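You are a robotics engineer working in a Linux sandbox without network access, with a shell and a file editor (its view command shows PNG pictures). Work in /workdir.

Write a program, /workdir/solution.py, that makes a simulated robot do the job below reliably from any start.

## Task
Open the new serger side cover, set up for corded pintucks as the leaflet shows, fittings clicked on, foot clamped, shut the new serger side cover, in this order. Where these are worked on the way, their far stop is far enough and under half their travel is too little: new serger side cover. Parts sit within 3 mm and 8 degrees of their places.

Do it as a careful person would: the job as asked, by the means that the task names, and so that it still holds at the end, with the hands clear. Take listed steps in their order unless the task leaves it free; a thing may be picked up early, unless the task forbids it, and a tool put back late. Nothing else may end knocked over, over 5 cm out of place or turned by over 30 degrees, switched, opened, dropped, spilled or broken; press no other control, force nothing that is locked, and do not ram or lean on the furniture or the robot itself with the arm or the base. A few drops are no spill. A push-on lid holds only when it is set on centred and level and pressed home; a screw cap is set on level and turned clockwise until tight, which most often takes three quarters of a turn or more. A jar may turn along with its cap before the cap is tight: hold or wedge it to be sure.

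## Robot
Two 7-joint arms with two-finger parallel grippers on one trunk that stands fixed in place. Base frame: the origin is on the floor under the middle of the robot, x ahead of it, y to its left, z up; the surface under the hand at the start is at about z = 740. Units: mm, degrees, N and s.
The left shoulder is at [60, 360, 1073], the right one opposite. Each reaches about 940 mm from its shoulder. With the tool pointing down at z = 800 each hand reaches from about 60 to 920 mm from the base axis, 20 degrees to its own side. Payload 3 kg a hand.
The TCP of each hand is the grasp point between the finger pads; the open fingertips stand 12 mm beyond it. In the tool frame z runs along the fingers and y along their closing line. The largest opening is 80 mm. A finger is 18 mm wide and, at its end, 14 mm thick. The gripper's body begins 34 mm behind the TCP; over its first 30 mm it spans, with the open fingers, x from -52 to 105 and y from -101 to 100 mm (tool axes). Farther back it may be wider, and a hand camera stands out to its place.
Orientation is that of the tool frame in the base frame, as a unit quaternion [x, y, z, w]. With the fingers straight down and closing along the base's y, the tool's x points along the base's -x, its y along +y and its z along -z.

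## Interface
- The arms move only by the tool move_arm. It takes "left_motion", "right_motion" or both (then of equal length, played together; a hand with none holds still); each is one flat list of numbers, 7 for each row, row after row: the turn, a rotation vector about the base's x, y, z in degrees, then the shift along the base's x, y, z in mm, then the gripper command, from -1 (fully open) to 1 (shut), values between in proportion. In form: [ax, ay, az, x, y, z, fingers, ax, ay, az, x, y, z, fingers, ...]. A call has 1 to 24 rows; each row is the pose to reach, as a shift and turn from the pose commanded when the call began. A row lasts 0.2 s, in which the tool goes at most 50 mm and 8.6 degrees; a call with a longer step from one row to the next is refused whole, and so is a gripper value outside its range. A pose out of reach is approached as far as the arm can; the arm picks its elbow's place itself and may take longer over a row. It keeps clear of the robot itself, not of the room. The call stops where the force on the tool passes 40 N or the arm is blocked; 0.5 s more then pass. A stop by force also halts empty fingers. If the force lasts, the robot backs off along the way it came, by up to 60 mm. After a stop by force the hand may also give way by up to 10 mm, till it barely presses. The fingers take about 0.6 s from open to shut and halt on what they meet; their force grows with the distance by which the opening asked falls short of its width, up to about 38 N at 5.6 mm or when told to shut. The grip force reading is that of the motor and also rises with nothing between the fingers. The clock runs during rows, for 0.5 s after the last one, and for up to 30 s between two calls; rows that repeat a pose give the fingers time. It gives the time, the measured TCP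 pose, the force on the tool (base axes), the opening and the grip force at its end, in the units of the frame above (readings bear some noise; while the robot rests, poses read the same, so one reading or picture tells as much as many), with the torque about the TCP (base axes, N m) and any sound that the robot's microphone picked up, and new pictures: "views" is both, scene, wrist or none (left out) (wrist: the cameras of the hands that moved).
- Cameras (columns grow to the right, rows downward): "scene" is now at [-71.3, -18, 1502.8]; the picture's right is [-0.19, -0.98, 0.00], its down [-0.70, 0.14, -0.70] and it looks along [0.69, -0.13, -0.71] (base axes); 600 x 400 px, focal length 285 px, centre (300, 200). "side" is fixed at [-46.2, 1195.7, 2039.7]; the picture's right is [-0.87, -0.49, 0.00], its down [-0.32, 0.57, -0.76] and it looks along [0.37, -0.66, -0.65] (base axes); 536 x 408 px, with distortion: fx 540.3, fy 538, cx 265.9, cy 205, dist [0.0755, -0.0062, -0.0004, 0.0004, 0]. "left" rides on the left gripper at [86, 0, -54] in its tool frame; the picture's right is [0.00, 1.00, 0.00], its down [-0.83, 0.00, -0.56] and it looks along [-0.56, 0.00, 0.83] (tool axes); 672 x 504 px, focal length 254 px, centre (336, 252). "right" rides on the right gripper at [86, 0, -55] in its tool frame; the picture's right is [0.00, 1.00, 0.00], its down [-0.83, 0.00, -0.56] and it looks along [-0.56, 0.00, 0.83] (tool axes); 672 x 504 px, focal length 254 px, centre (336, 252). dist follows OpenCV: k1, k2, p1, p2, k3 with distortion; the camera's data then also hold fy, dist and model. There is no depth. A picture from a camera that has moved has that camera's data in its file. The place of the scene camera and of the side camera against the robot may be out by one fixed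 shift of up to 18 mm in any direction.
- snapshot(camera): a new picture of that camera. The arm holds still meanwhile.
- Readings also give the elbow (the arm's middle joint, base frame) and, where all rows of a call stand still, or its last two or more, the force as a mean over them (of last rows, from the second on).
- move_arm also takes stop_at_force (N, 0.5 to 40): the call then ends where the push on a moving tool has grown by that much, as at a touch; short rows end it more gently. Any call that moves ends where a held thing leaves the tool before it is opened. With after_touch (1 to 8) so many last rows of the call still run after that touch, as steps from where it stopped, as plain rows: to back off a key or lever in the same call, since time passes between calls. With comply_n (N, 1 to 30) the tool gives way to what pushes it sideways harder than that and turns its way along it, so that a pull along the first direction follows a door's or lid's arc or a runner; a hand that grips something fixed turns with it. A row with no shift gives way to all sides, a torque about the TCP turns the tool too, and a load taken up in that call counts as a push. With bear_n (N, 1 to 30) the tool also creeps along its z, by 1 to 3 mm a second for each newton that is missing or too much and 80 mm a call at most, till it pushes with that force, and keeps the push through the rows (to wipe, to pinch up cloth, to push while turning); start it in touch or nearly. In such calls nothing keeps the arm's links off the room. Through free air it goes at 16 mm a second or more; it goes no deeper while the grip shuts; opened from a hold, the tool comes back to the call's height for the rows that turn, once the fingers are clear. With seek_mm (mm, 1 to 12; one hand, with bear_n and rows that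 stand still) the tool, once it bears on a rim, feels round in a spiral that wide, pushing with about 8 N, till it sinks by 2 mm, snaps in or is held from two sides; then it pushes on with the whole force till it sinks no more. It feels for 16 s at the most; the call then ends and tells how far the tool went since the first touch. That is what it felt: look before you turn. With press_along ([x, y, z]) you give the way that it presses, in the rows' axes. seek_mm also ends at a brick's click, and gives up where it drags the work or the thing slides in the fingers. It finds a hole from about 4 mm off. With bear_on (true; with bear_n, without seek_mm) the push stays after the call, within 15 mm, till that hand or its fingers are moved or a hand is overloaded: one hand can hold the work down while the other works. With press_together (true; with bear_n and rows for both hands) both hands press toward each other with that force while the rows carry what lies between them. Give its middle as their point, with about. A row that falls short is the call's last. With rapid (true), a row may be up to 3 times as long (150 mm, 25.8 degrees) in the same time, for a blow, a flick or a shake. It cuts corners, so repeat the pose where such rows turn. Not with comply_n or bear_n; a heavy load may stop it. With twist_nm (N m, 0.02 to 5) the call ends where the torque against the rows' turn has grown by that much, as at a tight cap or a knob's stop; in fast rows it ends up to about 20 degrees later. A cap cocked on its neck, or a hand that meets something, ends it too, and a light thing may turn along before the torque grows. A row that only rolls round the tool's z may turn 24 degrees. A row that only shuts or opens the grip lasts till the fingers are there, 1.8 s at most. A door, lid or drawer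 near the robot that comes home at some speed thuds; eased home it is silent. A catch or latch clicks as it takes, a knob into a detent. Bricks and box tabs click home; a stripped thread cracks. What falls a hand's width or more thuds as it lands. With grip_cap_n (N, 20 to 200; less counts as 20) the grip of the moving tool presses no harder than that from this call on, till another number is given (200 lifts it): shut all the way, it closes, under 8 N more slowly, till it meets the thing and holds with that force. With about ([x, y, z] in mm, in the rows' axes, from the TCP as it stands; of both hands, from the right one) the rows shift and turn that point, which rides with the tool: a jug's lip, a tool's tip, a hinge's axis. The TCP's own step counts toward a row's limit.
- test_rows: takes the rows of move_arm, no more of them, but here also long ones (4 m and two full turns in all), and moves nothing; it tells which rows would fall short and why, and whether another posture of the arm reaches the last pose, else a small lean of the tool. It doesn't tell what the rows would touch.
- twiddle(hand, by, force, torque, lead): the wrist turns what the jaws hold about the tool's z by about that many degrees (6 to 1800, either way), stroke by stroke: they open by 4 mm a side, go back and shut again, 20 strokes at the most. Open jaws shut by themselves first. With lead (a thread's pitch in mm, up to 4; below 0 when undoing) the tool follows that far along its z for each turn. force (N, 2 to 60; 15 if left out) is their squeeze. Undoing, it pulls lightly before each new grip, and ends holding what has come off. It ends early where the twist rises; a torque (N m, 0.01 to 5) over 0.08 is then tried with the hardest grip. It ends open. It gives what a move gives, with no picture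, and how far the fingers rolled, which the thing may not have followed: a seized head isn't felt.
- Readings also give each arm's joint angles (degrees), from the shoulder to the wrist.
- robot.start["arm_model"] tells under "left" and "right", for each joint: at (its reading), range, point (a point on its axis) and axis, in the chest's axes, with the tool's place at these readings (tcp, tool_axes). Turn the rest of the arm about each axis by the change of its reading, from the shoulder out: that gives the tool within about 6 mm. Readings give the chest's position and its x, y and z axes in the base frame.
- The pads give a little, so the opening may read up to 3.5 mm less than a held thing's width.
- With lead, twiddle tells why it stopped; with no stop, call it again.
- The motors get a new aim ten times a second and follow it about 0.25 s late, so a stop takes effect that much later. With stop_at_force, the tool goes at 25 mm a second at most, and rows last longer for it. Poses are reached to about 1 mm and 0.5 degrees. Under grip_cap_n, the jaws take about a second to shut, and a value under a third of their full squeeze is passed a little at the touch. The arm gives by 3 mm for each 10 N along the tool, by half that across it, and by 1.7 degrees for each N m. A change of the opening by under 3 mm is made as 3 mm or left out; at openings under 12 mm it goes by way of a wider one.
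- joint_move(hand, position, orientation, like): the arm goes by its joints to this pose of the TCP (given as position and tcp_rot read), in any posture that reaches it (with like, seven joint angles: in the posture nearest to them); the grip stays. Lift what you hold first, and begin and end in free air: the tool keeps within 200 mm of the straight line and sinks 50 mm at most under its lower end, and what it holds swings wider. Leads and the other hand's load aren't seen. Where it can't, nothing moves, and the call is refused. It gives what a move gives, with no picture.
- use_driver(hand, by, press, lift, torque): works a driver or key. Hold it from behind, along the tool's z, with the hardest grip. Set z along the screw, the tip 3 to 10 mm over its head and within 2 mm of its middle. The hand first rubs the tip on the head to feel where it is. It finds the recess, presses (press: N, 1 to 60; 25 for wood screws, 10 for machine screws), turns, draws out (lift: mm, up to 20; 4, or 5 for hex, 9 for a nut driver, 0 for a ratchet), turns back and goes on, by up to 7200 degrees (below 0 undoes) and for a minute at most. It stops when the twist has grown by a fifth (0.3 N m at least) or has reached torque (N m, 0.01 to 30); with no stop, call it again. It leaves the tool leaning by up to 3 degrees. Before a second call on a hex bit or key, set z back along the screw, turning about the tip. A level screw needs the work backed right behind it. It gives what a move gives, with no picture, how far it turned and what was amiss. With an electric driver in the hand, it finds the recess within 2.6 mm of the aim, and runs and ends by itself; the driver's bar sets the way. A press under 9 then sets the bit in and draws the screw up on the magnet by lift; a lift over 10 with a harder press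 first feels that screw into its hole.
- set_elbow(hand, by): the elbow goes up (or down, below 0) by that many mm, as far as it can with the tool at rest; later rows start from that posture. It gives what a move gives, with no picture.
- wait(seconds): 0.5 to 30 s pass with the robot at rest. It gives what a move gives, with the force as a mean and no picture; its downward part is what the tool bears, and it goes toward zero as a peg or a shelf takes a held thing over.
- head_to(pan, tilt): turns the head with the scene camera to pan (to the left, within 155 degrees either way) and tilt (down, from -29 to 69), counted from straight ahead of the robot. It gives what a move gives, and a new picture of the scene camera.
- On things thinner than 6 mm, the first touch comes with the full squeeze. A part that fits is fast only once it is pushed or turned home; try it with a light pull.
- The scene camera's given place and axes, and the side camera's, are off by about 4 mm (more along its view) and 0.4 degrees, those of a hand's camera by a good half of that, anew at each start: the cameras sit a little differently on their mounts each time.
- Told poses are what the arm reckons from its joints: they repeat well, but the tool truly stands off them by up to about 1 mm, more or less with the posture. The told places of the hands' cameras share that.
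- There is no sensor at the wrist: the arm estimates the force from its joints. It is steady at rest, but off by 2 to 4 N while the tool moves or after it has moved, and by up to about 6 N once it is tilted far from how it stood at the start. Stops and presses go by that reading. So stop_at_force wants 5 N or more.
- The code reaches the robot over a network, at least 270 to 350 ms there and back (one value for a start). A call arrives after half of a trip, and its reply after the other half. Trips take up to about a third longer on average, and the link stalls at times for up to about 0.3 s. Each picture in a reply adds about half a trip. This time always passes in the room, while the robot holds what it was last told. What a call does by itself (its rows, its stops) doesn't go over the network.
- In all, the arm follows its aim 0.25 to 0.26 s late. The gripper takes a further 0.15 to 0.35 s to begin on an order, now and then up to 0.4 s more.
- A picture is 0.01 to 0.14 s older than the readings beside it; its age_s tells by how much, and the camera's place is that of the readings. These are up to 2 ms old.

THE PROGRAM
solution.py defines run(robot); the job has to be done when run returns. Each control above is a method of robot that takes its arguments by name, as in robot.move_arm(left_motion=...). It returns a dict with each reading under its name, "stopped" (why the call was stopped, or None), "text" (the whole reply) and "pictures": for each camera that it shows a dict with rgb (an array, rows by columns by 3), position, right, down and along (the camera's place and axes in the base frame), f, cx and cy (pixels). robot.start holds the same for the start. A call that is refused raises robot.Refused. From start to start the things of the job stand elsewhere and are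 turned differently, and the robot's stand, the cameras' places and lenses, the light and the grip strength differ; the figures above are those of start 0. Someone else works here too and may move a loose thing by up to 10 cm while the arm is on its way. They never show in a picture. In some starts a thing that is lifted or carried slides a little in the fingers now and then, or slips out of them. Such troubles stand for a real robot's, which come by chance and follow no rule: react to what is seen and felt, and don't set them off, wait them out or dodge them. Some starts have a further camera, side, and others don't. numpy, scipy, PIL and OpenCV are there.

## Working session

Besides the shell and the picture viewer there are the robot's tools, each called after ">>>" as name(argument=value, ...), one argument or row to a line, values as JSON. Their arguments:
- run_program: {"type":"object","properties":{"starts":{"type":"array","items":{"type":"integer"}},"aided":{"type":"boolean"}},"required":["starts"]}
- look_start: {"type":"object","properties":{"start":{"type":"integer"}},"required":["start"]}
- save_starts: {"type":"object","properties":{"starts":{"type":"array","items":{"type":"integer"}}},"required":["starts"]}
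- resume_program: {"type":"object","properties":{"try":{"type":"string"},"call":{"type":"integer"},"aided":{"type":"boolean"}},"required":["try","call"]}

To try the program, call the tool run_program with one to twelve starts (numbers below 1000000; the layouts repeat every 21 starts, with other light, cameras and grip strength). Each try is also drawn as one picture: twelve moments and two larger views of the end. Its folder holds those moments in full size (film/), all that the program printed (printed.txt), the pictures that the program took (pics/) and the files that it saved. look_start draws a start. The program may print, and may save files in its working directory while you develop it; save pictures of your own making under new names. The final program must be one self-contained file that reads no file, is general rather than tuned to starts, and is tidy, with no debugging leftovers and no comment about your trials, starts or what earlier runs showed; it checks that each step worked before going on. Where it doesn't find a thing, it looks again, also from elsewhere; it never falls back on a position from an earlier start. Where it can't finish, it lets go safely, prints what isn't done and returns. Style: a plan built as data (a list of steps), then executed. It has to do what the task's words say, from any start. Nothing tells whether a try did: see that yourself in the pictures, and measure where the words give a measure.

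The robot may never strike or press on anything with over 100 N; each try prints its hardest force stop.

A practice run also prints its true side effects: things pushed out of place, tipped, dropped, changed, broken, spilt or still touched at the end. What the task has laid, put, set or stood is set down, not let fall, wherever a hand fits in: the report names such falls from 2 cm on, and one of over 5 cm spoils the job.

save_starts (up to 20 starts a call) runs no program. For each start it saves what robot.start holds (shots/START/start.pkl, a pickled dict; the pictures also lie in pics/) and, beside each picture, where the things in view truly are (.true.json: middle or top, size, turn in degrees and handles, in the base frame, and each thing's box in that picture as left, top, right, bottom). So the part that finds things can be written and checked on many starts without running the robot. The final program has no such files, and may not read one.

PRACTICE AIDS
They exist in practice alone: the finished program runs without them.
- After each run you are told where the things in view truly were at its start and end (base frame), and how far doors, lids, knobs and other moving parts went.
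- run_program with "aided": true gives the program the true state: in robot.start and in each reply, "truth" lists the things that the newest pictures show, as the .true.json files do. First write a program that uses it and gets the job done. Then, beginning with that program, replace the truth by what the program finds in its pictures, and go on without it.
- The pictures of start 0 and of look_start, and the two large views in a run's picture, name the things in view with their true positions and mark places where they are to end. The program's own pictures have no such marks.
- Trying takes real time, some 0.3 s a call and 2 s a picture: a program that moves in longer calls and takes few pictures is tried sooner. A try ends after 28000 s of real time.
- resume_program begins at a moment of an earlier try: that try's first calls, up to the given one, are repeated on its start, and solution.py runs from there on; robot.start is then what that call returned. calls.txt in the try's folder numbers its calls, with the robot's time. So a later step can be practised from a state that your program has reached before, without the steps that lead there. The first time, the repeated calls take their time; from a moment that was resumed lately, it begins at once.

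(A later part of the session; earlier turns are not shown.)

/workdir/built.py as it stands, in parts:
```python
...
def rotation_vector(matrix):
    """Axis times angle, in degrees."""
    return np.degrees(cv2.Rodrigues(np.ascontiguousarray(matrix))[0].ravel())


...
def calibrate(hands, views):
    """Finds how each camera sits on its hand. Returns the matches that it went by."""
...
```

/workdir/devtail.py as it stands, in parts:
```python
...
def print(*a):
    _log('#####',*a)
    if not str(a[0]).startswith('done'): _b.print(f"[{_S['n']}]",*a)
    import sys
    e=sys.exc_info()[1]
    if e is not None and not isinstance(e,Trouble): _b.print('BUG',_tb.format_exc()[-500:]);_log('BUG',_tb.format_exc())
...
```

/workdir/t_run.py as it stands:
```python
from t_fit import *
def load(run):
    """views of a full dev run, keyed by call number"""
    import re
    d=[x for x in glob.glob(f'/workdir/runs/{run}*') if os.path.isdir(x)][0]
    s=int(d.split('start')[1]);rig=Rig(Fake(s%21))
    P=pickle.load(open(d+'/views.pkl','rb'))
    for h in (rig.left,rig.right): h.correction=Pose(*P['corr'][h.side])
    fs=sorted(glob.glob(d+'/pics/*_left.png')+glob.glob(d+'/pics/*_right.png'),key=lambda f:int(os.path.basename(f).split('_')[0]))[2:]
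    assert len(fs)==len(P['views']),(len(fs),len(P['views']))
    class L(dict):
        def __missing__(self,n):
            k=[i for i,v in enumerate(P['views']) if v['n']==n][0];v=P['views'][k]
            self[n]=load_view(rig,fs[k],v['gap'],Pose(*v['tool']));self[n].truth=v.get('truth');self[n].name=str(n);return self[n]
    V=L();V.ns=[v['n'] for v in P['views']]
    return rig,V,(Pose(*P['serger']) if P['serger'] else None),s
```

```bash
cd /workdir && cat src/b_body.py && cat src/k_job.py
```

```text
# ---------------------------------------------------------------- the robot's body

def ball_box(low, high, radius, spacing):
    """Balls (x, y, z, radius) that line a box from inside."""
    axes = [np.linspace(a + radius, b - radius, math.ceil((b - a - 2 * radius) / spacing) + 1)
            for a, b in zip(low, high)]
    grid = np.stack(np.meshgrid(*axes, indexing="ij"), -1).reshape(-1, 3)
    outer = ((grid == grid.min(0)) | (grid == grid.max(0))).any(1)
    return np.c_[grid[outer], np.full(outer.sum(), radius)]


def ball_line(a, b, radius, count):
    centres = np.linspace(a, b, count, axis=-2)
    return np.concatenate([centres, np.broadcast_to(radius, centres.shape[:-1])[..., None]], -1)


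PALM = np.vstack([
    ball_box((-20, -102, -102), (20, 101, -34), 9, 13),
    ball_line((0, 0, -70), (0, 0, -100), (24, 30, 33), 3),
    ball_box((-53, -17, -82), (-28, 17, -43), 5, 9),
    ball_line((28, 0, -95), (84, 0, -70), 7, 7),
    ball_box((74, -14, -83), (111, 14, -47), 8, 11),
    ball_line((0, 0, -148), (0, 0, -240), 46, 5),
    [(34 * math.cos(a), 34 * math.sin(a), -118, 11) for a in np.arange(16) * math.pi / 8],
    ball_line((0, 45, -128), (0, 70, -128), 24, 2),
    ball_line((0, -45, -114), (0, -92, -114), 10, 4)])
FINGER = np.vstack([
    ball_box((-9, 0, -6), (9, 14, 12), 2.5, 6.5),
    ball_line((-5, 14, -10), (-5, 21, -28), 5.5, 3),
    ball_line((5, 14, -10), (5, 21, -28), 5.5, 3)])
PAD_MIDDLE = (0, 0, 3)
HAND_CAMERA = Pose((86, 0, -54), np.array([[0, 1, 0], [-0.827, 0, -0.5622], [-0.5622, 0, 0.827]]).T)


def hand_balls(gap):
    finger = FINGER + (0, gap / 2, 0, 0)
    return np.vstack([PALM, finger, finger * (1, -1, 1, 1)])


def carried(balls, pose):
    return np.c_[pose.at(balls[:, :3]), balls[:, 3]]


def swept(balls, shifts):
    """Sets of balls at each of the shifts; the shifts are counted by the last axis but two."""
    return balls[..., None, :, :] + np.pad(shifts, [(0, 0)] * (np.ndim(shifts) - 1) + [(0, 1)])[..., None, :]


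def shifts_along(way):
    """Shifts at short steps from none through those of the way."""
    return np.vstack([np.linspace(a, b, int(np.linalg.norm(b - a) / 15) + 2) for a, b in zip([0 * Z, *way], way)])


class Chain:
    """Kinematics of one arm. Postures are rows of seven joint angles, and come in stacks."""

    STRAIN = vec(0.3, 0.2, 1.5, 0.0, 0.2, 0.0, 0.05)
    FOLD = 171.0
    SEEDS = np.random.default_rng(0).uniform((-40, 0, -70, 80, -160, 0, -205), (100, 60, 70, 150, 160, 90, 115),
                                             (120, 7))

    def __init__(self, model, chest):
        self.zero = np.array(model["at"], float)
        self.low, self.high = np.array(model["range"], float).T
        self.high[3] = min(self.high[3], self.FOLD)
        self.points = chest.at(model["point"])
        self.axes = unit(np.array(model["axis"], float) @ chest.R.T)
        self.crosses = np.cross(np.eye(3), self.axes[:, None])
        axes = Rotation.from_matrix(np.array(model["tool_axes"], float).T).as_matrix()
        self.tool = chest @ Pose(model["tcp"], axes)
        self.handed = -np.sign(model["point"][0][1])

    def forward(self, postures):
        """The tool's places and axes, and a point on each joint's axis with that axis."""
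        angles = np.radians(postures - self.zero)[..., None, None]
        turns = np.eye(3) + np.sin(angles) * self.crosses + (1 - np.cos(angles)) * (self.crosses @ self.crosses)
        R, t = np.eye(3), np.zeros(3)
        points, axes = np.empty((2, *np.shape(postures), 3))
        for i in range(7):
            points[..., i, :], axes[..., i, :] = R @ self.points[i] + t, R @ self.axes[i]
            R = R @ turns[..., i, :, :]
            t = points[..., i, :] - R @ self.points[i]
        return R @ self.tool.p + t, R @ self.tool.R, points, axes

    def poses(self, postures):
        return [Pose(p, R) for p, R in zip(*self.forward(postures)[:2])]

    def solve(self, pose, postures, rounds=8):
        """The postures nearest to the given ones that reach a pose, and which of them do."""
        low, high = np.minimum(self.low + 3, postures), np.maximum(self.high - 3, postures)
        for _ in range(rounds):
            p, R, points, axes = self.forward(postures)
            twist = Rotation.from_matrix(pose.R @ R.swapaxes(1, 2)).as_rotvec()
            error = np.c_[(pose.p - p) / 400, twist][..., None]
            there = np.abs(error).max((1, 2)) < 0.002
            if there.all():
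                break
            slopes = np.concatenate([np.cross(axes, p[:, None] - points) / 400, axes], -1)
            for _ in range(2):
                damped = slopes.swapaxes(1, 2) @ slopes + 4e-4 * np.eye(6)
                step = np.degrees(slopes @ np.linalg.solve(damped, error))[..., 0]
                slopes[((postures <= low) & (step < 0)) | ((postures >= high) & (step > 0))] = 0
            postures = np.clip(postures + step / np.maximum(np.abs(step).max(1, keepdims=True) / 25, 1), low, high)
        return postures, there

    def follow(self, poses, postures):
        """The rows of postures in which the arm goes through the poses, from those postures that it can."""
        rows = np.reshape(postures, (-1, 1, 7))
        for pose in poses:
            if len(rows):
                postures, there = self.solve(pose, rows[:, -1])
                smooth = np.abs(postures - rows[:, -1]).max(1) < 20
                rows = np.concatenate([rows, postures[:, None]], 1)[there & smooth]
        return rows[:, 1:]

    def reaching(self, pose):
        """Postures of all kinds that reach a pose."""
        postures, there = self.solve(pose, self.SEEDS, 22)
        return postures[there & (np.abs(postures[:, 2]) < 110)]

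    def strain(self, postures):
        """How unnatural postures are; it rises steeply near the joints' limits."""
        shares = (2 * postures - self.low - self.high) / (self.high - self.low)
        return (self.STRAIN * shares ** 2 + 0.7 * shares ** 16).sum(-1)

    def fold_room(self, postures):
        """How far the wrist keeps from the shoulder, whose housing juts toward it when the upper arm is rolled."""
        return 5.5 * (self.FOLD - postures[..., 3] - 11 * np.sin(np.radians(postures[..., 2])) ** 2)

    def spare(self, pose):
        """How much farther the arm could stretch."""
        to_shoulder = self.points[0] - pose.backed(207).p
        along = to_shoulder @ pose.R[:, 2]
        return 712 - math.hypot(along, math.sqrt(to_shoulder @ to_shoulder - along ** 2) - 88)

    def balls(self, postures):
        """Balls that hold the elbow, the forearm and the wrist. The forearm is cranked inward."""
        _, _, points, axes = self.forward(postures)
        elbow, wrist, inward = points[..., 3, :], points[..., 5, :], axes[..., 5, :] * self.handed
        back = axes[..., 4, :] * np.sign(np.sum(axes[..., 4, :] * (elbow - wrist), -1, keepdims=True))
        lines = [(wrist, wrist + 78 * inward, 54, 3),
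                 (wrist + 80 * inward + 50 * back, wrist + 50 * inward + 190 * back, 48, 4),
                 (wrist + 230 * back, wrist + 330 * back, 62, 3),
                 (elbow - 50 * axes[..., 3, :], elbow + 50 * axes[..., 3, :], 66, 2)]
        return np.concatenate([ball_line(*line) for line in lines], -2)


# ---------------------------------------------------------------- the steps

FOOT_READY, FOOT_SEAT = level(-64, -70.4, BED, -90), level(-29.6, -70.4, BED, -90)
GUIDE_READY, GUIDE_SEAT = level(-116, -118, BED, -42), level(-74.4, -66.6, 849, -90)
TOE_GRASP = tipped(vec(0, -16, 1.3), 90, 48)
HOLDERS = ("holder 1", "holder 2", "holder 3")


def by_the_tube(guide, tilt, height):
    return guide @ tipped(vec(4, -1, height), 90, tilt)


class Job(Worker):
    """Each step raises Trouble unless it has seen, felt or heard that it worked, and may then be begun anew."""

    def survey(self):
        self.stand_clear()
        views = self.look_round(self.whim * CHANCE.uniform((-20, -20, -10), (20, 20, 0)))
        found = calibrate((self.left, self.right), views)
        self.bench.find_all(views)
        self.bench.map_clutter(views, found)
        self.first_views, self.rig.table_edge = views, self.bench.front
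        foot, guide = self.parts["foot"], self.parts["guide"]
        unseen = [part for part in self.parts.values() if part.pose is None and part.kind is not STAND]
        for part in unseen:
            part.seen = guide.located().middle() if part is foot else self.bench.serger.at((0, -200, TABLE))
            if not (part is foot and self.spot(foot, foot.seen)):
                self.seek(part, views)
        if unseen:
            self.bench.map_clutter(views, found)

    def see_at_plate(self, hand, part):
        """Measures the foot or the guide against the needle plate. Returns its pose on the serger."""
        self.open_to(hand, OPEN)
        self.travel(hand, self.bench.serger @ Pose((-115, -70, 925), pointing(0, 0)))
        view = hand.look()
        self.bench.find_plate(view)
        u, v, z = self.bench.plate.local(part.pose.p)
        starts = [Pose(self.bench.plate.at((u + by, v, BED if z > BED - 2.5 else z)), part.pose.R)
                  for by in (0, -3, 3, -7)]
        score, pose = best_fit([view], part.kind.shape, starts, (3, 3, 0, 0, 0, 4), reaches=(6, 4, 2, 1.5))
        if score < 0.55:
            self.inspect(part)
            raise Trouble(f"the {part.name} isn't where it was put")
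        turned, part.pose = wrapped(pose.yaw - part.pose.yaw), pose
        if abs(turned) > 90:
            raise Trouble(f"the {part.name} lies the wrong way round")
        return self.bench.plate.inverse() @ pose

    def lay(self, name, place):
        """Lays the foot or the guide ready on the bed, unless it lies there about as it should."""
        part, place = self.parts[name], self.bench.serger @ place
        if part.pose is None or not part.is_at(place, 40):
            self.inspect(part)
        if not part.is_at(place, 12, 15):
            self.bring([part], [Spot([place], ("bed", "cover top"), 12)])
        if not part.is_at(place, 12, 15):
            raise Trouble(f"the {name} has turned as it was laid down")

    def cover_grasp(self, angle):
        handle = self.bench.cover_frame(angle).at((-29.5, 5.5, 83))
        return placed(pointing(self.bench.serger.yaw + 90, angle / 5 - 80), handle, (7, 0, 8))

    def swing_cover(self, angle):
        hand, start, heard = self.left, self.bench.cover, len(self.rig.sounds)
        arc = [self.cover_grasp(a) for a in np.linspace(start, angle + 3, int(abs(angle - start) / 2) + 2)]
        self.open_to(hand, 56)
        self.travel(hand, arc[0].backed(45), arc)
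        with self.reaching_in(hand):
            hand.touch(arc[0], 5, 12)
            self.close_on(hand, "cover's handle", 40)
            hand.play(arc[1:] + arc[-1:])
            for beyond in range(1, -11, -2) if angle == 0 else ():
                if self.rig.heard(heard) or not hand.go(self.cover_grasp(beyond), step=1.5):
                    break
            self.bench.cover = float(min(np.arange(0, COVER_TRAVEL + 1),
                                         key=lambda a: np.linalg.norm(self.cover_grasp(a).p - hand.pose.p)))
            if hand.gap < 30 or abs(self.bench.cover - angle) > 4 or angle == 0 and not self.rig.heard(heard):
                raise Trouble("the cover hasn't come along")
        self.bench.cover = angle

    @contextlib.contextmanager
    def by_the_toe(self, hand, pose):
        """Grips the foot's toe just over the plate, from the tool's pose for that. Gives the lift to slide it with."""
        back = self.bench.serger.R @ vec(-25, 0, 15)
        self.open_to(hand, 30)
        self.travel(hand, pose.shifted(back), [pose])
        hand.go_exactly(pose.shifted(4 * Z), step=8)
        hand.touch(pose.shifted(-4 * Z), 1)
        lift = (hand.pose.p[2] - pose.p[2] + 0.3) * Z
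        with self.reaching_in(hand, back):
            hand.go_exactly(pose.shifted(lift))
            self.close_on(hand, "foot", 18)
            try:
                yield lift + 0.4 * Z
            finally:
                moved = hand.pose @ TOE_GRASP.inverse()
                self.parts["foot"].pose = level(*moved.p[:2], BED, moved.yaw)

    def slide_foot(self):
        hand, foot, serger = self.right, self.parts["foot"], self.bench.serger
        if not foot.is_at(serger @ FOOT_SEAT, 25):
            self.lay("foot", FOOT_READY)
        self.see_at_plate(hand, foot)
        pose, goal = foot.pose @ TOE_GRASP, self.bench.plate @ FOOT_SEAT @ TOE_GRASP
        for _ in range(4):
            with self.by_the_toe(hand, pose) as lift:
                if (np.abs((goal.p - pose.p) @ serger.R[:, :2]) > (22, 3)).any():
                    hand.go_exactly(goal.shifted(lift - 20 * serger.R[:, 0]), step=2, stop_at_force=15)
                hand.go_exactly(goal.shifted(lift), step=1.5, stop_at_force=15)
            seen = self.see_at_plate(hand, foot)
            error = FOOT_SEAT.p - seen.p
            if (np.abs(error[:2]) < (0.8, 1.1)).all() and abs(seen.yaw - FOOT_SEAT.yaw) < 2.5:
                return
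            pose, goal = goal, goal.shifted(serger.R @ (error * (1, 1, 0)))
        raise Trouble("the foot doesn't come to its place under the presser bar")

    def lever_push(self, angle, lift=0.0):
        u, _, z = Pose(LEVER_PIVOT, turn(Y, -angle)).at((-23, 0, 0))
        return self.bench.serger @ tipped(vec(u - 10, 37.2, z + 8 + lift), -90, -78)

    def clamp_foot(self):
        hand, aside = self.left, 35 * self.bench.serger.R[:, 1]
        self.open_to(hand, 0)
        self.travel(hand, self.lever_push(0, 12).shifted(aside), [self.lever_push(0), self.lever_push(60)])
        hand.go_exactly(self.lever_push(0, 6), step=6, stop_at_force=9)
        heard = len(self.rig.sounds)
        with self.reaching_in(hand, self.lever_push(45, 6), self.lever_push(45, 8).shifted(aside)):
            hand.play([self.lever_push(angle) for angle in range(0, 41, 3)])
            for angle in range(45, 90, 6):
                clicked = self.rig.heard(heard)
                if not hand.go(self.lever_push(angle), step=1.3) or clicked:
                    break
        if not self.rig.heard(heard):
            raise Trouble("the lever hasn't clicked down")

    def try_foot(self):
        """Tries the foot with a light pull and push, which also draws its pin into the notch from just beside it."""
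        hand, foot = self.right, self.parts["foot"]
        error = FOOT_SEAT.p[0] - self.see_at_plate(hand, foot).p[0]
        onward = math.copysign(1, error) * self.bench.serger.R[:, 0]
        with self.by_the_toe(hand, foot.pose @ TOE_GRASP):
            start, reached = hand.aim, []
            for by in (3, -2, 3):
                hand.go(start.shifted((abs(error) + by) * onward), step=1)
                reached.append(hand.pose.p @ onward)
            hand.go(start.shifted(abs(error) * onward), step=1)
        if np.ptp(reached) > 2.2 or (np.abs(self.see_at_plate(hand, foot).p - FOOT_SEAT.p)[:2] > (0.9, 1.8)).any():
            raise Trouble("the foot isn't held")
        foot.loose = False

    def drop_in_guide(self, hand, tilt):
        """Takes the guide by its tube, the only grip that has room at the pocket, and lowers it in."""
        guide, seat = self.parts["guide"], self.bench.plate @ GUIDE_SEAT
        pose = by_the_tube(guide.pose, tilt, 6)
        self.open_to(hand, 14)
        self.travel(hand, pose.shifted(25 * Z), [pose, by_the_tube(seat, tilt, 16), by_the_tube(seat, tilt, 6)])
        hand.go_exactly(pose.shifted(12 * Z), step=8)
        hand.must_go(pose.shifted(3 * Z), step=4)
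        hand.touch(pose.shifted(-4 * Z), 0.7, 5)
        height = 6.6 + hand.pose.p[2] - pose.p[2]
        with self.reaching_in(hand, pose.shifted(25 * Z)):
            if abs(height - 6.4) > 2.5:
                raise Trouble("the fingers don't come down beside the guide's tube")
            hand.go(by_the_tube(guide.pose, tilt, height))
            self.close_on(hand, "guide", 9.5)
            self.hold = Hold(hand, guide, pose)
        goal = by_the_tube(seat, tilt, height)
        hand.must_go(hand.aim.shifted(4 * Z), goal.shifted(10 * Z), step=9)
        for offset in ((0, 0), (-1.2, 0), (1.2, 0), (0, 1.2), (0, -1.2), (-2.4, 0), (2.4, 0)):
            if self.set_down(goal.shifted(seat.R @ vec(*offset[::-1], 0)), 7) < 3.5:
                break
        self.let_go(15, hand.pose.shifted(22 * Z))

    def guide_hand(self):
        """The hand that has room to carry the guide into its pocket, and how it leans for that."""
        def room(hand, tilt):
            way = [by_the_tube(self.bench.serger @ place, tilt, 10) for place in (GUIDE_READY, GUIDE_SEAT)]
            return min(hand.arm_room(self.bench.solids(), way), GOOD)
        return max(((self.right, 40), (self.left, -53)), key=lambda pair: room(*pair))

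    def seat_guide(self):
        guide, serger, (hand, tilt) = self.parts["guide"], self.bench.serger, self.guide_hand()
        if guide.loose and not guide.is_at(serger @ GUIDE_SEAT, 8, 90):
            self.lay("guide", GUIDE_READY)
        if guide.loose and np.linalg.norm((self.see_at_plate(hand, guide).p - GUIDE_SEAT.p)[:2]) > 4:
            self.drop_in_guide(hand, tilt)
        if guide.loose:
            top = tipped(guide.pose.at((4, 0, 15.3)), serger.yaw, tilt)
            hand.grip(0)
            if np.linalg.norm(hand.pose.p - top.p) > 30:
                self.travel(hand, top.shifted(20 * Z), [top])
            if not self.press_on(hand, top):
                raise Trouble("the guide hasn't snapped in")
        guide.pose, guide.loose = self.bench.plate @ GUIDE_SEAT, False

    def mount(self, names, pin, height, snaps=False):
        """Puts one of the named parts on a pin. A holder may slide down the last bit, where no hand fits in."""
        parts, seat = [self.parts[name] for name in names if self.parts[name].loose], self.bench.seat(pin, height)
        seats = [seat] + [seat.raised(8), seat.raised(17)] * (names is HOLDERS)
        there = [part for part in parts if not snaps and part.is_at(seat.poses[0], 4)]
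        if parts:
            (there[0] if there else self.bring(parts, seats, snaps)).loose = False

    def in_mast(self, angle, rise, cost):
        return Spot([self.bench.serger @ level(*MAST, MAST_TOP - BAR_DEPTH, 90 + angle)], ("mast",), rise, cost)

    def raise_bar(self):
        bar = self.parts["bar"]
        masts = [self.in_mast(angle, BAR_DEPTH + 20, 0.03 * abs(angle)) for angle in range(-180, 180, 20)]
        if bar.loose and not bar.is_at(masts[0].poses[0], 4):
            self.bring([bar], masts)

    def bar_askew(self):
        self.inspect(self.parts["bar"])
        return wrapped(self.parts["bar"].pose.yaw - self.bench.serger.yaw - 90)

    def swing_bar(self, askew):
        """Turns the bar in the mast, as far toward its place as a hand gets. If it has snapped in, it is drawn up."""
        bar, heard = self.parts["bar"], len(self.rig.sounds)
        masts = [self.in_mast(share * askew, 0, 6 * share) for share in (0, 0.3, 0.55, 0.75)]
        _, _, take, leave = self.chooser().next_leg([bar], masts)
        hand, angle = take.hand, wrapped(leave.place.yaw - bar.pose.yaw)
        arc = [spun(take.pose, part, bar.pose.p) for part in np.linspace(0, angle, int(abs(angle) / 4) + 2)]
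        while len(arc) > 3 and hand.arm_room(self.bench.solids(), arc) < 0:
            del arc[-2:]
        pose = self.approach(bar, take, arc)
        arc, lift = [pose @ take.pose.inverse() @ turned for turned in arc], 0 * Z if bar.loose else 16 * Z
        with self.reaching_in(hand, take.empty):
            hand.touch(pose, 6, 12)
            self.close_on(hand, "thread bar", take.grasp.gap)
            hand.must_go(pose.shifted(lift), step=2)
            hand.play([turned.shifted(lift) for turned in arc + arc[-1:]])
            hand.touch(hand.aim.shifted(-lift), 2)
            bar.pose = spun(bar.pose, heading(hand.pose.R[:, 2]) - heading(pose.R[:, 2]), bar.pose.p)
            bar.loose = not self.rig.heard(heard)

    def turn_bar(self):
        self.raise_bar()
        for _ in range(6):
            askew = self.bar_askew()
            if abs(askew) < (3 if self.parts["bar"].loose else 6):
                return
            self.swing_bar(askew)
        raise Trouble("the thread bar doesn't come round")

    def click_bar(self):
        hand, bar = self.right, self.parts["bar"]
        if bar.loose:
            crown = bar.located().pose.at((0, 0, 177))
            tops = (tipped(crown, azimuth, tilt)
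                    for tilt in (-50, -65, -35) for azimuth in self.bench.serger.yaw + vec(0, 20, 40, -20))
            self.open_to(hand, 0)
            top = next((top for top in tops if self.try_travel(hand, top.shifted(25 * Z), [top])), None)
            bar.loose = not (top and self.press_on(hand, top))
        self.turn_bar()
        if bar.loose:
            raise Trouble("the thread bar hasn't snapped in")

    def stand_clear(self):
        for hand in (self.left, self.right):
            self.park(hand)


# ---------------------------------------------------------------- the plan

PLAN = [
    ("look the table over", Job.survey),
    ("lay the foot ready on the needle plate", Job.lay, "foot", FOOT_READY),
    ("lay the guide ready on the bed", Job.lay, "guide", GUIDE_READY),
    ("open the side cover", Job.swing_cover, COVER_TRAVEL),
    ("slide the foot under the presser bar", Job.slide_foot),
    ("clamp the foot with the lever", Job.clamp_foot),
    ("try the foot with a light pull", Job.try_foot),
    ("click the guide into its pocket", Job.seat_guide),
    ("put a cone holder on the middle pin", Job.mount, HOLDERS, 1, DECK),
    ("put a cone holder on the left pin", Job.mount, HOLDERS, 0, DECK),
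    ("put a cone holder on the right pin", Job.mount, HOLDERS, 2, DECK),
    ("put the yellow cone on the middle pin", Job.mount, ["yellow cone"], 1, DECK + 4),
    ("put the orange cone on the left pin", Job.mount, ["orange cone"], 0, DECK + 4),
    ("put the blue cone on the right pin", Job.mount, ["blue cone"], 2, DECK + 4),
    ("put the cord reel on the front pin", Job.mount, ["reel"], 3, DECK),
    ("click the cap on over the reel", Job.mount, ["cap"], 3, DECK + 36, True),
    ("stand the thread bar in the mast", Job.raise_bar),
    ("turn the bar's long arm to the left", Job.turn_bar),
    ("click the bar home", Job.click_bar),
    ("shut the side cover", Job.swing_cover, 0.0),
    ("take the hands clear", Job.stand_clear)]
TRIES = 12


def carry_out(job, title, action, *arguments):
    """Does one step, beginning anew after each trouble. False if it can't be done."""
    for attempt in range(TRIES):
        try:
            job.whim = min(attempt, 3.0)
            if attempt:
                job.recover()
            action(job, *arguments)
            print(f"done: {title}")
            return True
        except Exception as trouble:
            print(f"trouble: {title}: {trouble}")
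    return False


def run(robot):
    job = Job(robot)
    for number, step in enumerate(PLAN):
        if not carry_out(job, *step):
            for action in (job.free_hands, job.stand_clear):
                    action()
            print("not done:", "; ".join(title for title, *_ in PLAN[number:]))
            return
```

```bash
cd /workdir && export OMP_NUM_THREADS=1 && ls runs | tail -32 && cat t_fit.py && cat > t_cal2.py <<'E'
from t_run import *
import sys,time
for run in sys.argv[1:]:
    rig,V,F,s=load(run)
    old={h.side:h.correction for h in (rig.left,rig.right)}
    views=[V[n] for n in V.ns[:11]]
    t=time.process_time()
    calibrate((rig.left,rig.right),views)
    print(run,f'{time.process_time()-t:.1f}s',[(h.side,np.round(old[h.side].p,1).tolist(),np.round(h.correction.p,1).tolist(),np.round(rotation_vector(old[h.side].R),2).tolist(),np.round(rotation_vector(h.correction.R),2).tolist()) for h in (rig.left,rig.right)],flush=True)
E
python t_cal2.py 061_start159 057_start155 057_start150 057_start147
```

```text
054_start145
055_start134
056_start134
057_start146
057_start147
057_start148
057_start149
057_start150
057_start151
057_start152
057_start153
057_start154
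057_start155
057_start156
057_start157
058_start155
059_start155
060_start158
060_start159
060_start160
060_start161
060_start162
060_start163
060_start164
060_start165
060_start166
060_start167
060_start168
060_start169
061_start159
062_start159
063_start159
from t_cache import *
SHAPES={'holder':HOLDER.shape,'reel':REEL.shape,'cap':CAP.shape,'foot':FOOT.shape,'guide':GUIDE.shape,'stand':STAND.shape,**{c:cone_kind(c).shape for c in ('orange','yellow','blue')}}
def overlay(v,shape,pose,half=40,s=4,gain=1.0,found=True):
    c=v.project(pose.at(np.vstack([p for _,p in shape.pieces] or [shape.edges.reshape(-1,3)]))).mean(0).round().astype(int)
    M=np.array([[s,0,-(c[0]-half)*s],[0,s,-(c[1]-half)*s]],float)
    im=cv2.warpAffine(np.uint8(np.clip(v.raw/v.white*220*gain,0,255)),M,(2*half*s,2*half*s),flags=cv2.INTER_CUBIC)
    for col,spots,n in shape.outline(v,pose):
        px=v.project(pose.at(spots))
        if not len(px): continue
        off,clear=edges_near(v,col,px,n,2)
        for p,o,k in zip(px,off,clear):
            q=M@np.r_[p,1];cv2.circle(im,tuple(int(round(x)) for x in q),1 if s>3 else 0,(0,255,0) if k and abs(o)<1.2 else (255,0,255),-1)
    cv2.putText(im,getattr(v,'name',''),(2,10),0,0.35,(255,255,0))
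    return im
KIND={'cone holder':'holder','cord reel':'reel','reel cap':'cap','corded tuck foot':'foot','pintuck guide':'guide'}
def truth(s,vs=None):
    out=[]
    for t in things(s):
        if t['name'] in KIND: out.append((KIND[t['name']],level(*t['centre'][:2],t['foot_top_z'][0],t['yaw'])))
        if t['name']=='thread bar':
            B=level(*t['centre'][:2],740,t['yaw']+180);out.append(('stand',Pose(B.at((-40,-6.5,0)),B.R)))
        if t['name']=='serger cone':
            p=level(*t['centre'][:2],740)
            k=max(('orange','yellow','blue'),key=lambda c:sum(v.tinted(c,p.at((0,0,50))) for v in vs)) if vs else 'cone'
            out.append((k,p))
    return out
if __name__=='__main__':
    import time
    for run in RUNS:
        rig,vs,s=cached(run);line=[]
        for k,p in sorted(truth(s,vs),key=lambda t:t[0]):
            o=k in('foot','guide','stand')
            q,sh=fit(vs,SHAPES[k],p.shifted(vec(3,-3,0)),(10,10,0,0,0,10*o))
            d=q.p-p.p;line.append(f"{k[:3]}({d[0]:.1f},{d[1]:.1f}{f',{wrapped(q.yaw-p.yaw):.0f}' if o else ''}){support(sh)*100:.0f}")
        print(s,' '.join(line))
061_start159 3.5s [('left', [-3.4, 0.9, 2.3], [-3.4, 0.9, 2.3], [0.19, 0.2, -0.03], [0.16, 0.21, -0.08]), ('right', [2.2, 2.1, 2.6], [-0.4, 0.4, -1.4], [0.48, -0.23, 0.2], [0.31, -0.13, 0.21])]
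057_start155 3.7s [('left', [0.3, 1.4, 3.4], [0.3, 1.4, 3.4], [0.07, -0.08, -0.13], [0.07, -0.08, -0.13]), ('right', [2.2, 1.4, -2.2], [2.2, 1.4, -2.2], [0.25, 0.07, 0.08], [0.25, 0.08, 0.08])]
057_start150 2.7s [('left', [0.9, 1.3, -0.4], [0.9, 1.3, -0.4], [-0.27, 0.06, -0.01], [-0.27, 0.07, -0.01]), ('right', [2.2, 1.7, -2.1], [2.2, 1.7, -2.1], [0.04, -0.16, 0.15], [0.04, -0.16, 0.15])]
057_start147 2.9s [('left', [-1.1, 2.4, -1.0], [-1.1, 2.4, -1.0], [0.08, 0.04, -0.03], [0.08, 0.04, -0.04]), ('right', [0.9, 0.3, 3.1], [0.9, 0.3, 3.1], [-0.07, -0.18, 0.14], [-0.07, -0.18, 0.14])]
```

```bash
cd /workdir && cat src/j_work.py
```

```text
# ---------------------------------------------------------------- the moves that the steps are made of

OUTLOOKS = {
    "left": [(430, 330, 1220, -10, 8), (380, 90, 1200, 15, 22), (620, 230, 1220, 20, -20), (620, 440, 1200, -60, 10),
             (680, 300, 1200, -105, -8)],
    "right": [(430, -450, 1220, 5, 8), (380, -190, 1200, -5, 22), (660, -380, 1220, -30, -20),
              (560, -750, 1200, -20, 10), (620, -620, 1200, 60, 10), (700, -500, 1200, 105, -8)]}
AIMS = [(35, 0, 55), (35, 0, 110), (-50, 0, 140)]
NOOKS = [(-90, -250, TABLE), (-165, -100, TABLE), (0, -350, TABLE), (110, -385, TABLE), (225, -270, TABLE),
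         (170, -110, TABLE), (20, -130, BED), (-70, -70, BED), (120, -230, DECK), (0, 110, TABLE)]


def way_in(stance):
    """Where a loaded hand begins to take a stance, and the poses from there on."""
    first, *rest = (stance.pose.shifted(by) for by in reversed(stance.loaded))
    return first, [*rest, stance.pose]


class Hold:
    """A part in a hand, how it lies in the tool's frame, and the stances in which it could be put back."""

    def __init__(self, hand, part, meant, *back):
        """The pads have centred the part, even if the tool is not quite where it was meant to be."""
        self.hand, self.part, self.gap, self.back, self.since = hand, part, hand.gap, back, len(hand.rig.sounds)
        self.settle((hand.pose.inverse() @ part.pose).shifted(-hand.pose.local(meant.p)[1] * Y))
        part.unplace()

    def settle(self, pose):
        self.pose, self.hand.load = pose, carried(self.part.kind.balls, pose)

    def is_lost(self):
        return not self.hand.is_loaded() or self.hand.gap < min(self.gap / 2, 7)

    def has_snapped(self):
        return self.hand.rig.heard(self.since)

    def end(self):
        """Notes where the part is left, and whether it has been heard to snap home."""
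        self.part.pose, self.part.loose, self.hand.load = self.hand.pose @ self.pose, not self.has_snapped(), NO_LOAD

    def grasp(self):
        tool = self.pose.inverse()
        return Grasp(tool.R, tool.at(PAD_MIDDLE), self.gap)

    def tool_for(self, leave):
        """The tool's pose that brings the part where a stance lets it go, as it lies in the fingers now."""
        return leave.pose @ leave.grasp.inverse() @ self.pose.inverse()

    def check(self):
        """Looks at the part in the fingers, and follows up any slide; they hide too much of the smallest parts."""
        if self.is_lost():
            raise Trouble(f"the {self.part.name} has slipped out of the fingers")
        if self.part.kind in (FOOT, GUIDE):
            return
        view, tool, shape = self.hand.look(), self.hand.pose, self.part.kind.shape
        still, _ = best_fit([view], shape, [tool @ self.pose], (0.4, 0.4, 0.4, 0.2, 0.2, 0.2), reaches=(3, 2))
        starts = [tool @ Pose((0, 0, 0), turn(Y, lean)) @ self.pose for lean in (0, -6, 6)]
        slides = [*np.outer((0, -4, -8, -16, -30), Z), *np.outer((4, 8, 13, 19, 30), tool.R[:, 2])]
        score, pose = best_fit([view], shape, [start.shifted(by) for start in starts for by in slides],
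                               (2, 0.5, 2, 0.5, 3, 0.5), axes=tool.R, reaches=(6, 4, 2, 2))
        if score > max(still + 0.2, SURE):
            self.settle(tool.inverse() @ pose)
        if self.part.kind is BAR and (tool @ self.pose).upright:
            self.sight_tip(view)

    def sight_tip(self, view):
        """The stem's sides tell in which direction its tip lies from the camera, and its blunt end how far away."""
        pose = self.hand.pose @ self.pose
        sight = unit((pose.p - view.pose.p) * (1, 1, 0))
        starts = [pose.shifted(by * np.cross(sight, Z)) for by in (0, -2, 2, -4, 4)]
        score, pose = best_fit([view], STEM, starts, (1, 1, 0, 0, 0, 0), reaches=(3, 2, 1.5))
        end = end_of_rod(view, pose.at(45 * Z), pose.p)
        if end is not None and abs(farther := (view.at_height(end, pose.p[2] + 2) - pose.p) @ sight + 3) < 15:
            pose = pose.shifted(farther * sight)
        if score > SURE:
            self.settle(self.hand.pose.inverse() @ pose)


class Worker:
    """Both hands at the bench."""

    def __init__(self, robot):
        self.rig, self.bench, self.hold, self.first_views, self.whim = Rig(robot), Bench(), None, [], 0.0
        self.left, self.right, self.parts = self.rig.left, self.rig.right, self.bench.parts

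    def other(self, hand):
        return self.right if hand is self.left else self.left

    def obstacles(self, hand, *without):
        return self.bench.solids(*without) + [self.other(hand).bulk()]

    def chooser(self):
        return Chooser(self.bench, (self.right, self.left), self.whim)

    def try_travel(self, hand, goal, then=()):
        """Parks the other hand, and goes to a pose from which those after it can be reached. False if it can't."""
        if goal is not hand.home:
            self.park(self.other(hand))
        solids = self.obstacles(hand)
        route = hand.plan(solids, goal, then)
        if route:
            hand.take_route(solids, route)
        return route is not None

    def park(self, hand):
        if np.linalg.norm(hand.pose.p - hand.home.p) > 10 and not self.try_travel(hand, hand.home):
            raise Trouble(f"the {hand.side} hand finds no way back")

    def travel(self, hand, goal, then=()):
        if not self.try_travel(hand, goal, then):
            raise Trouble(f"the {hand.side} hand finds no way")

    def open_to(self, hand, opening):
        """Sets the opening of the empty hand; at its home, if there is no room for that where it is."""
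        if opening > hand.gap and clearance(self.obstacles(hand), carried(hand_balls(opening), hand.pose)) < 3:
            self.park(hand)
        if opening != hand.opening:
            hand.grip(opening)

    def look_round(self, shift=0 * Z):
        """Views of the table from above."""
        views = []
        for hand in (self.left, self.right):
            self.open_to(hand, OPEN)
            for *place, azimuth, tilt in OUTLOOKS[hand.side]:
                if self.try_travel(hand, Pose(place, pointing(azimuth, tilt)).shifted(shift)):
                    views.append(hand.look())
        return views

    def look_at(self, point, size, count):
        """Close views of something at a point, from directions well apart."""
        views, machine = [], self.bench.named(*SERGER_BODY, *COVER_BODY)
        for hand in sorted((self.left, self.right), key=lambda hand: np.linalg.norm(hand.home.p - point)):
            for aim, tilt, roll in itertools.product(AIMS, (0, 30, -30, -60), (-45, 0, 45, -90, 90, -135, 135)):
                pose = placed(pointing(hand.middle + roll * hand.chain.handed, tilt), point, aim + size / 2 * Z)
                eye = pose.at(HAND_CAMERA.p)
                wanted = len(views) < count and all(unit(eye - point) @ unit(view.pose.p - point) < 0.85
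                                                    for view in views)
                if wanted and hand.chain.spare(pose) > 0 and unhidden(eye, point + 10 * Z, machine):
                    self.open_to(hand, OPEN)
                    if self.try_travel(hand, pose):
                        views.append(hand.look())
        return views

    def spot(self, part, point, count=2):
        """Finds a part from close by, round a point. False if it isn't there."""
        views = self.look_at(point, part.kind.size, count)
        if not (part.pose and part.pose.upright and self.bench.measure(part, views, least=0.8) or
                self.bench.find(part, views, around(point, 130, 3), True)):
            part.pose = None
        return part.pose is not None

    def inspect(self, part):
        part.seen = part.middle()
        self.spot(part, part.seen)
        part.located()

    def follow_up(self, hand, part, pose):
        """Measures a part where it should be now: from where the hand is, or else from other sides."""
        part.pose = pose
        if not self.bench.measure(part, [hand.look()]):
            self.inspect(part)

    def review(self, view):
        moved = self.bench.review(view)
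        if moved:
            raise Trouble(f"no longer in its place: {', '.join(moved)}")
        return view

    def approach(self, part, take, onward):
        """Brings the empty hand before a part, measuring it anew on the way. Returns the pose to grip it in.

        The arm takes a posture in which it can go on through the onward poses.
        """
        hand, entry, views = take.hand, take.pose.shifted(take.empty), []
        part.pose = take.place
        self.open_to(hand, take.grasp.opening)
        if any(self.try_travel(hand, entry.shifted(far), [entry, take.pose])
               for far in (take.empty + 40 * Z, 90 * Z, 1.5 * take.empty)):
            views.append(self.review(hand.look()))
        self.travel(hand, entry, [take.pose, *onward])
        views.append(self.review(hand.look()))
        if not self.bench.measure(part, views[-1:]) or not self.bench.measure(part, views, (3, 2, 2)):
            self.inspect(part)
            raise Trouble(f"the {part.name} wasn't seen as expected")
        change = take.place.inverse() @ part.pose
        if max(np.linalg.norm(change.p), np.linalg.norm(rotation_vector(change.R))) > 6:
            raise Trouble(f"the {part.name} has moved")
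        pose = part.pose @ take.grasp
        hand.go_exactly(pose.shifted(take.empty), step=10)
        return pose

    @contextlib.contextmanager
    def reaching_in(self, hand, *way_out):
        """However the work inside ends, the hand opens as before and comes out, unless it has taken a part.

        The way out is made of poses, or of shifts from where the hand then is.
        """
        opening = hand.opening
        try:
            yield
        finally:
            if self.hold is None:
                hand.grip(opening)
                hand.go(*(leg if isinstance(leg, Pose) else hand.aim.shifted(leg)
                          for leg in way_out or [hand.aim.backed(45)]), step=10)

    def close_on(self, hand, what, gap, slack=0.0):
        hand.grip(0)
        if not 0.9 * gap - 2 - slack < hand.gap < 1.1 * gap + 2:
            raise Trouble(f"the fingers have missed the {what}")

    def let_go(self, opening, *way_out):
        hold, self.hold = self.hold, None
        hold.end()
        hold.hand.grip(opening)
        hold.hand.must_go(*way_out, step=10)

    def set_down(self, goal, height=20.0, slack=3.0):
        """Lowers the held part from over its place till it stands. Returns how high it has come to rest."""
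        hand = self.hold.hand
        hand.go_exactly(goal.shifted(height * Z), step=10)
        hand.touch(goal.shifted(-slack * Z), 4 if height > 20 else 2, near=max(slack + 3, 5))
        return hand.pose.p[2] - goal.p[2]

    def feel_in(self, goal, height):
        """Feels round for the hole that the held part has missed, and lowers it to the goal."""
        hand = self.hold.hand
        hand.play([hand.aim] * 2, bear_n=10, seek_mm=5, press_along=[0, 0, -1])
        hand.aim = hand.pose
        goal = Pose((*hand.pose.p[:2], goal.p[2]), goal.R)
        if hand.pose.p[2] - goal.p[2] < height - 1.5:
            hand.touch(goal.shifted(-3 * Z))
        return hand.pose.p[2] - goal.p[2]

    def pick(self, part, take):
        hand, pose = take.hand, self.approach(part, take, [take.pose.shifted(by) for by in take.loaded])
        with self.reaching_in(hand, hand.aim):
            if hand.touch(pose, 6, 12) > 3:
                raise Trouble(f"something is in the way to the {part.name}")
            self.close_on(hand, part.name, take.grasp.gap, take.grasp.slack)
            self.hold = Hold(hand, part, pose, take)
        hand.must_go(*[hand.aim.shifted(by) for by in take.loaded], step=12)

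    def press_on(self, hand, top):
        """Presses down with the tips of the shut fingers, from just over a pose. True if something has snapped home."""
        hand.go_exactly(top.shifted(5 * Z), step=5)
        with self.reaching_in(hand, top.shifted(25 * Z)):
            hand.touch(top.shifted(-5 * Z), 1, 5)
            return hand.press()

    def onto_flat(self, leave):
        goal = self.hold.tool_for(leave)
        for by in leave.loaded[:0:-1]:
            leave.hand.must_go(goal.shifted(by), goal.shifted(leave.loaded[0]), step=12)
        self.set_down(goal, min(leave.spot.rise - 3, 15), 4)

    def onto_pin(self, leave):
        """A part that stops too high may have slid in the fingers, or else have missed the pin."""
        hand, goal, rise = leave.hand, self.hold.tool_for(leave), leave.spot.rise
        if self.set_down(goal, min(rise - 4, hand.pose.p[2] - goal.p[2]), 3 * (leave.spot.offset is ORIGIN)) > 6:
            self.hold.check()
            goal = self.hold.tool_for(leave)
        if (height := hand.pose.p[2] - goal.p[2]) > 6 and self.feel_in(goal, height) > 6:
            hand.go(goal.shifted(rise * Z), step=10)
            raise Trouble(f"the {self.hold.part.name} doesn't go down on its pin")

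    def into_mast(self, leave):
        """Aims by the mast's mouth, with the camera that has sighted the stem's tip; then tries round that spot."""
        hand, rise = leave.hand, leave.spot.rise
        hand.go_exactly(self.hold.tool_for(leave).shifted((rise - 12) * Z), step=10)
        view, mouth = hand.look(), Pose(leave.place.at(BAR_DEPTH * Z))
        starts = [mouth.shifted(by) for by in (0 * Z, *rings((2.5, 0), count=5))]
        score, seen = best_fit([view], MOUTH, starts, (2, 2, 0, 0, 0, 0), reaches=(3, 2, 1.5))
        aim = level(*(seen.p - mouth.p) * (score > SURE), heading(mouth.p - view.pose.p))
        for offset in aim.at([0 * Z, *rings((3, 0), count=6), *rings((5.5, 0), count=10)]):
            goal = self.hold.tool_for(leave).shifted(offset)
            if -4 < self.set_down(goal, rise - 12, 7) < 8:
                return
            hand.must_go(goal.shifted(rise * Z), step=10)
            self.hold.check()
        raise Trouble("the thread bar doesn't go into the mast")

    def put(self, leave, snaps=False):
        """Brings the held part to a spot, lets it go there, and measures where it has come to rest."""
        hand, part, ground = leave.hand, self.hold.part, leave.spot.ground[0]
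        self.travel(hand, *way_in(leave))
        self.hold.check()
        (self.into_mast if ground == "mast" else self.onto_pin if ground.startswith("pin") else self.onto_flat)(leave)
        if snaps and not self.hold.has_snapped():
            hand.press()
        self.let_go(leave.grasp.opening, hand.pose.shifted(leave.empty))
        self.follow_up(hand, part, leave.place)
        if snaps and part.loose:
            raise Trouble(f"the {part.name} hasn't snapped on")

    def bring(self, parts, targets, snaps=False):
        """Brings one of the parts to one of the targets, in as many carries as it takes. Returns that part."""
        for _ in range(8):
            _, part, take, leave = self.chooser().next_leg(parts, targets)
            self.pick(part, take)
            self.put(leave, snaps and leave.spot in targets)
            if leave.spot in targets:
                if not part.is_at(leave.place, 4 if leave.spot.ground[0] != "bed" else 12):
                    raise Trouble(f"the {part.name} doesn't stand where it was put")
                return part
        raise Trouble(f"the {parts[0].name} doesn't get to its place")

    def seek(self, part, views):
        """Looks closely wherever the views suggest that a lost part is, and then where they can't see."""
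        for pose in self.bench.candidates(part, views, around(part.seen, 500, 5), True)[:4]:
            self.bench.note(part, pose)
            if self.spot(part, part.middle()):
                return
        nooks = self.bench.serger.at(NOOKS)
        below = vec(*part.seen[:2], min(part.seen[2], self.bench.floor_at(part.seen) + 10))
        for point in [below, *sorted(nooks, key=lambda nook: np.linalg.norm((nook - part.seen)[:2]))]:
            if self.spot(part, point, 1) and self.spot(part, part.middle()):
                return

    def search(self):
        """Looks the table over again, for what is lost and for whatever that has hit."""
        views = self.look_round()
        for view in views:
            view.compare(min(self.first_views, key=lambda first: np.linalg.norm(first.pose.p - view.pose.p)))
        for part in self.parts.values():
            large = part.kind not in (FOOT, GUIDE, STAND)
            if part.loose and part.pose and large and not self.bench.measure(part, views):
                part.unplace()
        for part in sorted(self.parts.values(), key=lambda part: -part.kind.size):
            if part.pose is None and part.kind is not STAND:
                self.seek(part, views)

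    def free_hands(self):
        """Puts down what is held, at the first free place that there is a way to, or else where it was taken from."""
        hold = self.hold
        if hold and hold.is_lost():
            self.hold = None
            hold.end()
            hold.part.unplace()
        elif hold:
            stances = itertools.chain(self.chooser().ways_down(hold.hand, hold.part, hold.grasp()), hold.back)
            leave = next((leave for leave in stances if self.try_travel(hold.hand, *way_in(leave))), None)
            if leave is None:
                raise Trouble(f"there is no place to put the {hold.part.name} down")
            self.put(leave)

    def recover(self):
        """After a trouble: frees the hands, and finds again what has been lost sight of."""
        self.free_hands()
        if self.first_views and any(part.pose is None for part in self.parts.values()):
            self.search()
```

```bash
cd /workdir && sed -n 258,272p runs/060_start159/calls.txt | cut -c1-400; ls runs/060_start159; grep -h "ROUTE END" runs/057_*/log.txt | wc -l; grep -h REFUSED runs/057_*/log.txt | cut -c1-260 | head -20
```

```text
258 556.2 s move_arm
259 558.0 s move_arm
260 560.0 s move_arm
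261 561.2 s move_arm
262 562.9 s move_arm
263 564.8 s move_arm
264 568.8 s move_arm
265 571.4 s joint_move
266 573.6 s joint_move
267 576.0 s move_arm
268 578.1 s move_arm
269 580.8 s joint_move
270 582.2 s joint_move
271 583.6 s joint_move
272 584.7 s move_arm
calls.txt
film
film.png
pics
printed.txt
solution.py
71
[92 t209]   REFUSED joint_move was refused: it found no way there; nothing moved [394.0, -140.0, 1035.0] [51.0, 2.0, 8.0, 132.0, 61.0, 14.0, -61.0] [378.0, -62.0, 922.0] [56.0, 18.0, 14.0, 128.0, 107.0, -25.0, -86.0]
[93 t209]   REFUSED joint_move was refused: it found no way there; nothing moved [394.0, -140.0, 1035.0] [51.0, 2.0, 8.0, 132.0, 61.0, 14.0, -61.0] [378.0, -87.0, 954.0] [53.0, 14.0, 18.0, 130.0, 99.0, -21.0, -90.0]
[89 t200]   REFUSED joint_move was refused: it found no way there; nothing moved [458.0, 232.0, 840.0] [1.0, 8.0, 20.0, 151.0, 104.0, 14.0, -135.0] [365.0, 176.0, 864.0] [41.0, -0.0, 8.0, 162.0, 89.0, -7.0, -76.0]
[91 t203]   REFUSED joint_move was refused: it found no way there; nothing moved [366.0, 185.0, 857.0] [30.0, -0.0, 16.0, 162.0, 94.0, -3.0, -88.0] [350.0, 109.0, 901.0] [67.0, -1.0, -4.0, 166.0, 67.0, -21.0, -28.0]
[92 t203]   REFUSED joint_move was refused: it found no way there; nothing moved [366.0, 185.0, 857.0] [30.0, -0.0, 16.0, 162.0, 94.0, -3.0, -88.0] [357.0, 130.0, 890.0] [61.0, -1.0, -1.0, 165.0, 72.0, -17.0, -40.0]
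[342 t711]   REFUSED what was gripped has slipped out of the fingers [612.0, -271.0, 911.0] [-26.0, 17.0, 34.0, 127.0, 1.0, 37.0, -80.0] 0.0 0.0
[295 t620]   REFUSED joint_move was refused: it found no way there; nothing moved [460.0, -488.0, 989.0] [40.0, 4.0, -66.0, 128.0, 20.0, 82.0, 54.0] [521.0, -372.0, 1050.0] [98.0, 11.0, -106.0, 122.0, 17.0, 80.0, 113.0]
[296 t620]   REFUSED joint_move was refused: it found no way there; nothing moved [460.0, -488.0, 989.0] [40.0, 4.0, -66.0, 128.0, 20.0, 82.0, 54.0] [493.0, -440.0, 1048.0] [87.0, 10.0, -107.0, 123.0, 23.0, 86.0, 112.0]
[297 t620]   REFUSED joint_move was refused: it found no way there; nothing moved [460.0, -488.0, 989.0] [40.0, 4.0, -66.0, 128.0, 20.0, 82.0, 54.0] [471.0, -481.0, 1044.0] [76.0, 9.0, -104.0, 124.0, 26.0, 90.0, 107.0]
[299 t623]   REFUSED joint_move was refused: it found no way there; nothing moved [461.0, -488.0, 994.0] [40.0, 3.0, -66.0, 127.0, 20.0, 82.0, 63.0] [521.0, -372.0, 1050.0] [98.0, 11.0, -106.0, 122.0, 17.0, 80.0, 113.0]
[300 t623]   REFUSED joint_move was refused: it found no way there; nothing moved [461.0, -488.0, 994.0] [40.0, 3.0, -66.0, 127.0, 20.0, 82.0, 63.0] [493.0, -440.0, 1048.0] [87.0, 10.0, -107.0, 123.0, 23.0, 86.0, 112.0]
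[301 t623]   REFUSED joint_move was refused: it found no way there; nothing moved [461.0, -488.0, 994.0] [40.0, 3.0, -66.0, 127.0, 20.0, 82.0, 63.0] [471.0, -481.0, 1044.0] [76.0, 9.0, -104.0, 124.0, 26.0, 90.0, 107.0]
[303 t626]   REFUSED joint_move was refused: it found no way there; nothing moved [463.0, -487.0, 1001.0] [40.0, 3.0, -66.0, 126.0, 19.0, 84.0, 72.0] [521.0, -372.0, 1050.0] [98.0, 11.0, -106.0, 122.0, 17.0, 80.0, 113.0]
[304 t626]   REFUSED joint_move was refused: it found no way there; nothing moved [463.0, -487.0, 1001.0] [40.0, 3.0, -66.0, 126.0, 19.0, 84.0, 72.0] [493.0, -440.0, 1048.0] [87.0, 10.0, -107.0, 123.0, 23.0, 86.0, 112.0]
[305 t626]   REFUSED joint_move was refused: it found no way there; nothing moved [463.0, -487.0, 1001.0] [40.0, 3.0, -66.0, 126.0, 19.0, 84.0, 72.0] [471.0, -481.0, 1044.0] [76.0, 9.0, -104.0, 124.0, 26.0, 90.0, 107.0]
[307 t629]   REFUSED joint_move was refused: it found no way there; nothing moved [465.0, -487.0, 1008.0] [40.0, 2.0, -66.0, 126.0, 19.0, 84.0, 81.0] [521.0, -372.0, 1050.0] [98.0, 11.0, -106.0, 122.0, 17.0, 80.0, 113.0]
[308 t629]   REFUSED joint_move was refused: it found no way there; nothing moved [465.0, -487.0, 1008.0] [40.0, 2.0, -66.0, 126.0, 19.0, 84.0, 81.0] [493.0, -440.0, 1048.0] [87.0, 10.0, -107.0, 123.0, 23.0, 86.0, 112.0]
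[88 t201]   REFUSED joint_move was refused: it found no way there; nothing moved [505.0, -121.0, 1110.0] [32.0, 4.0, 20.0, 122.0, 64.0, 9.0, -52.0] [395.0, -161.0, 957.0] [58.0, 24.0, 12.0, 109.0, 119.0, -21.0, -78.0]
[89 t201]   REFUSED joint_move was refused: it found no way there; nothing moved [505.0, -121.0, 1110.0] [32.0, 4.0, 20.0, 122.0, 64.0, 9.0, -52.0] [420.0, -179.0, 994.0] [56.0, 23.0, 14.0, 108.0, 107.0, -22.0, -74.0]
[90 t201]   REFUSED joint_move was refused: it found no way there; nothing moved [505.0, -121.0, 1110.0] [32.0, 4.0, 20.0, 122.0, 64.0, 9.0, -52.0] [461.0, -173.0, 1037.0] [51.0, 18.0, 14.0, 112.0, 95.0, -13.0, -68.0]
```

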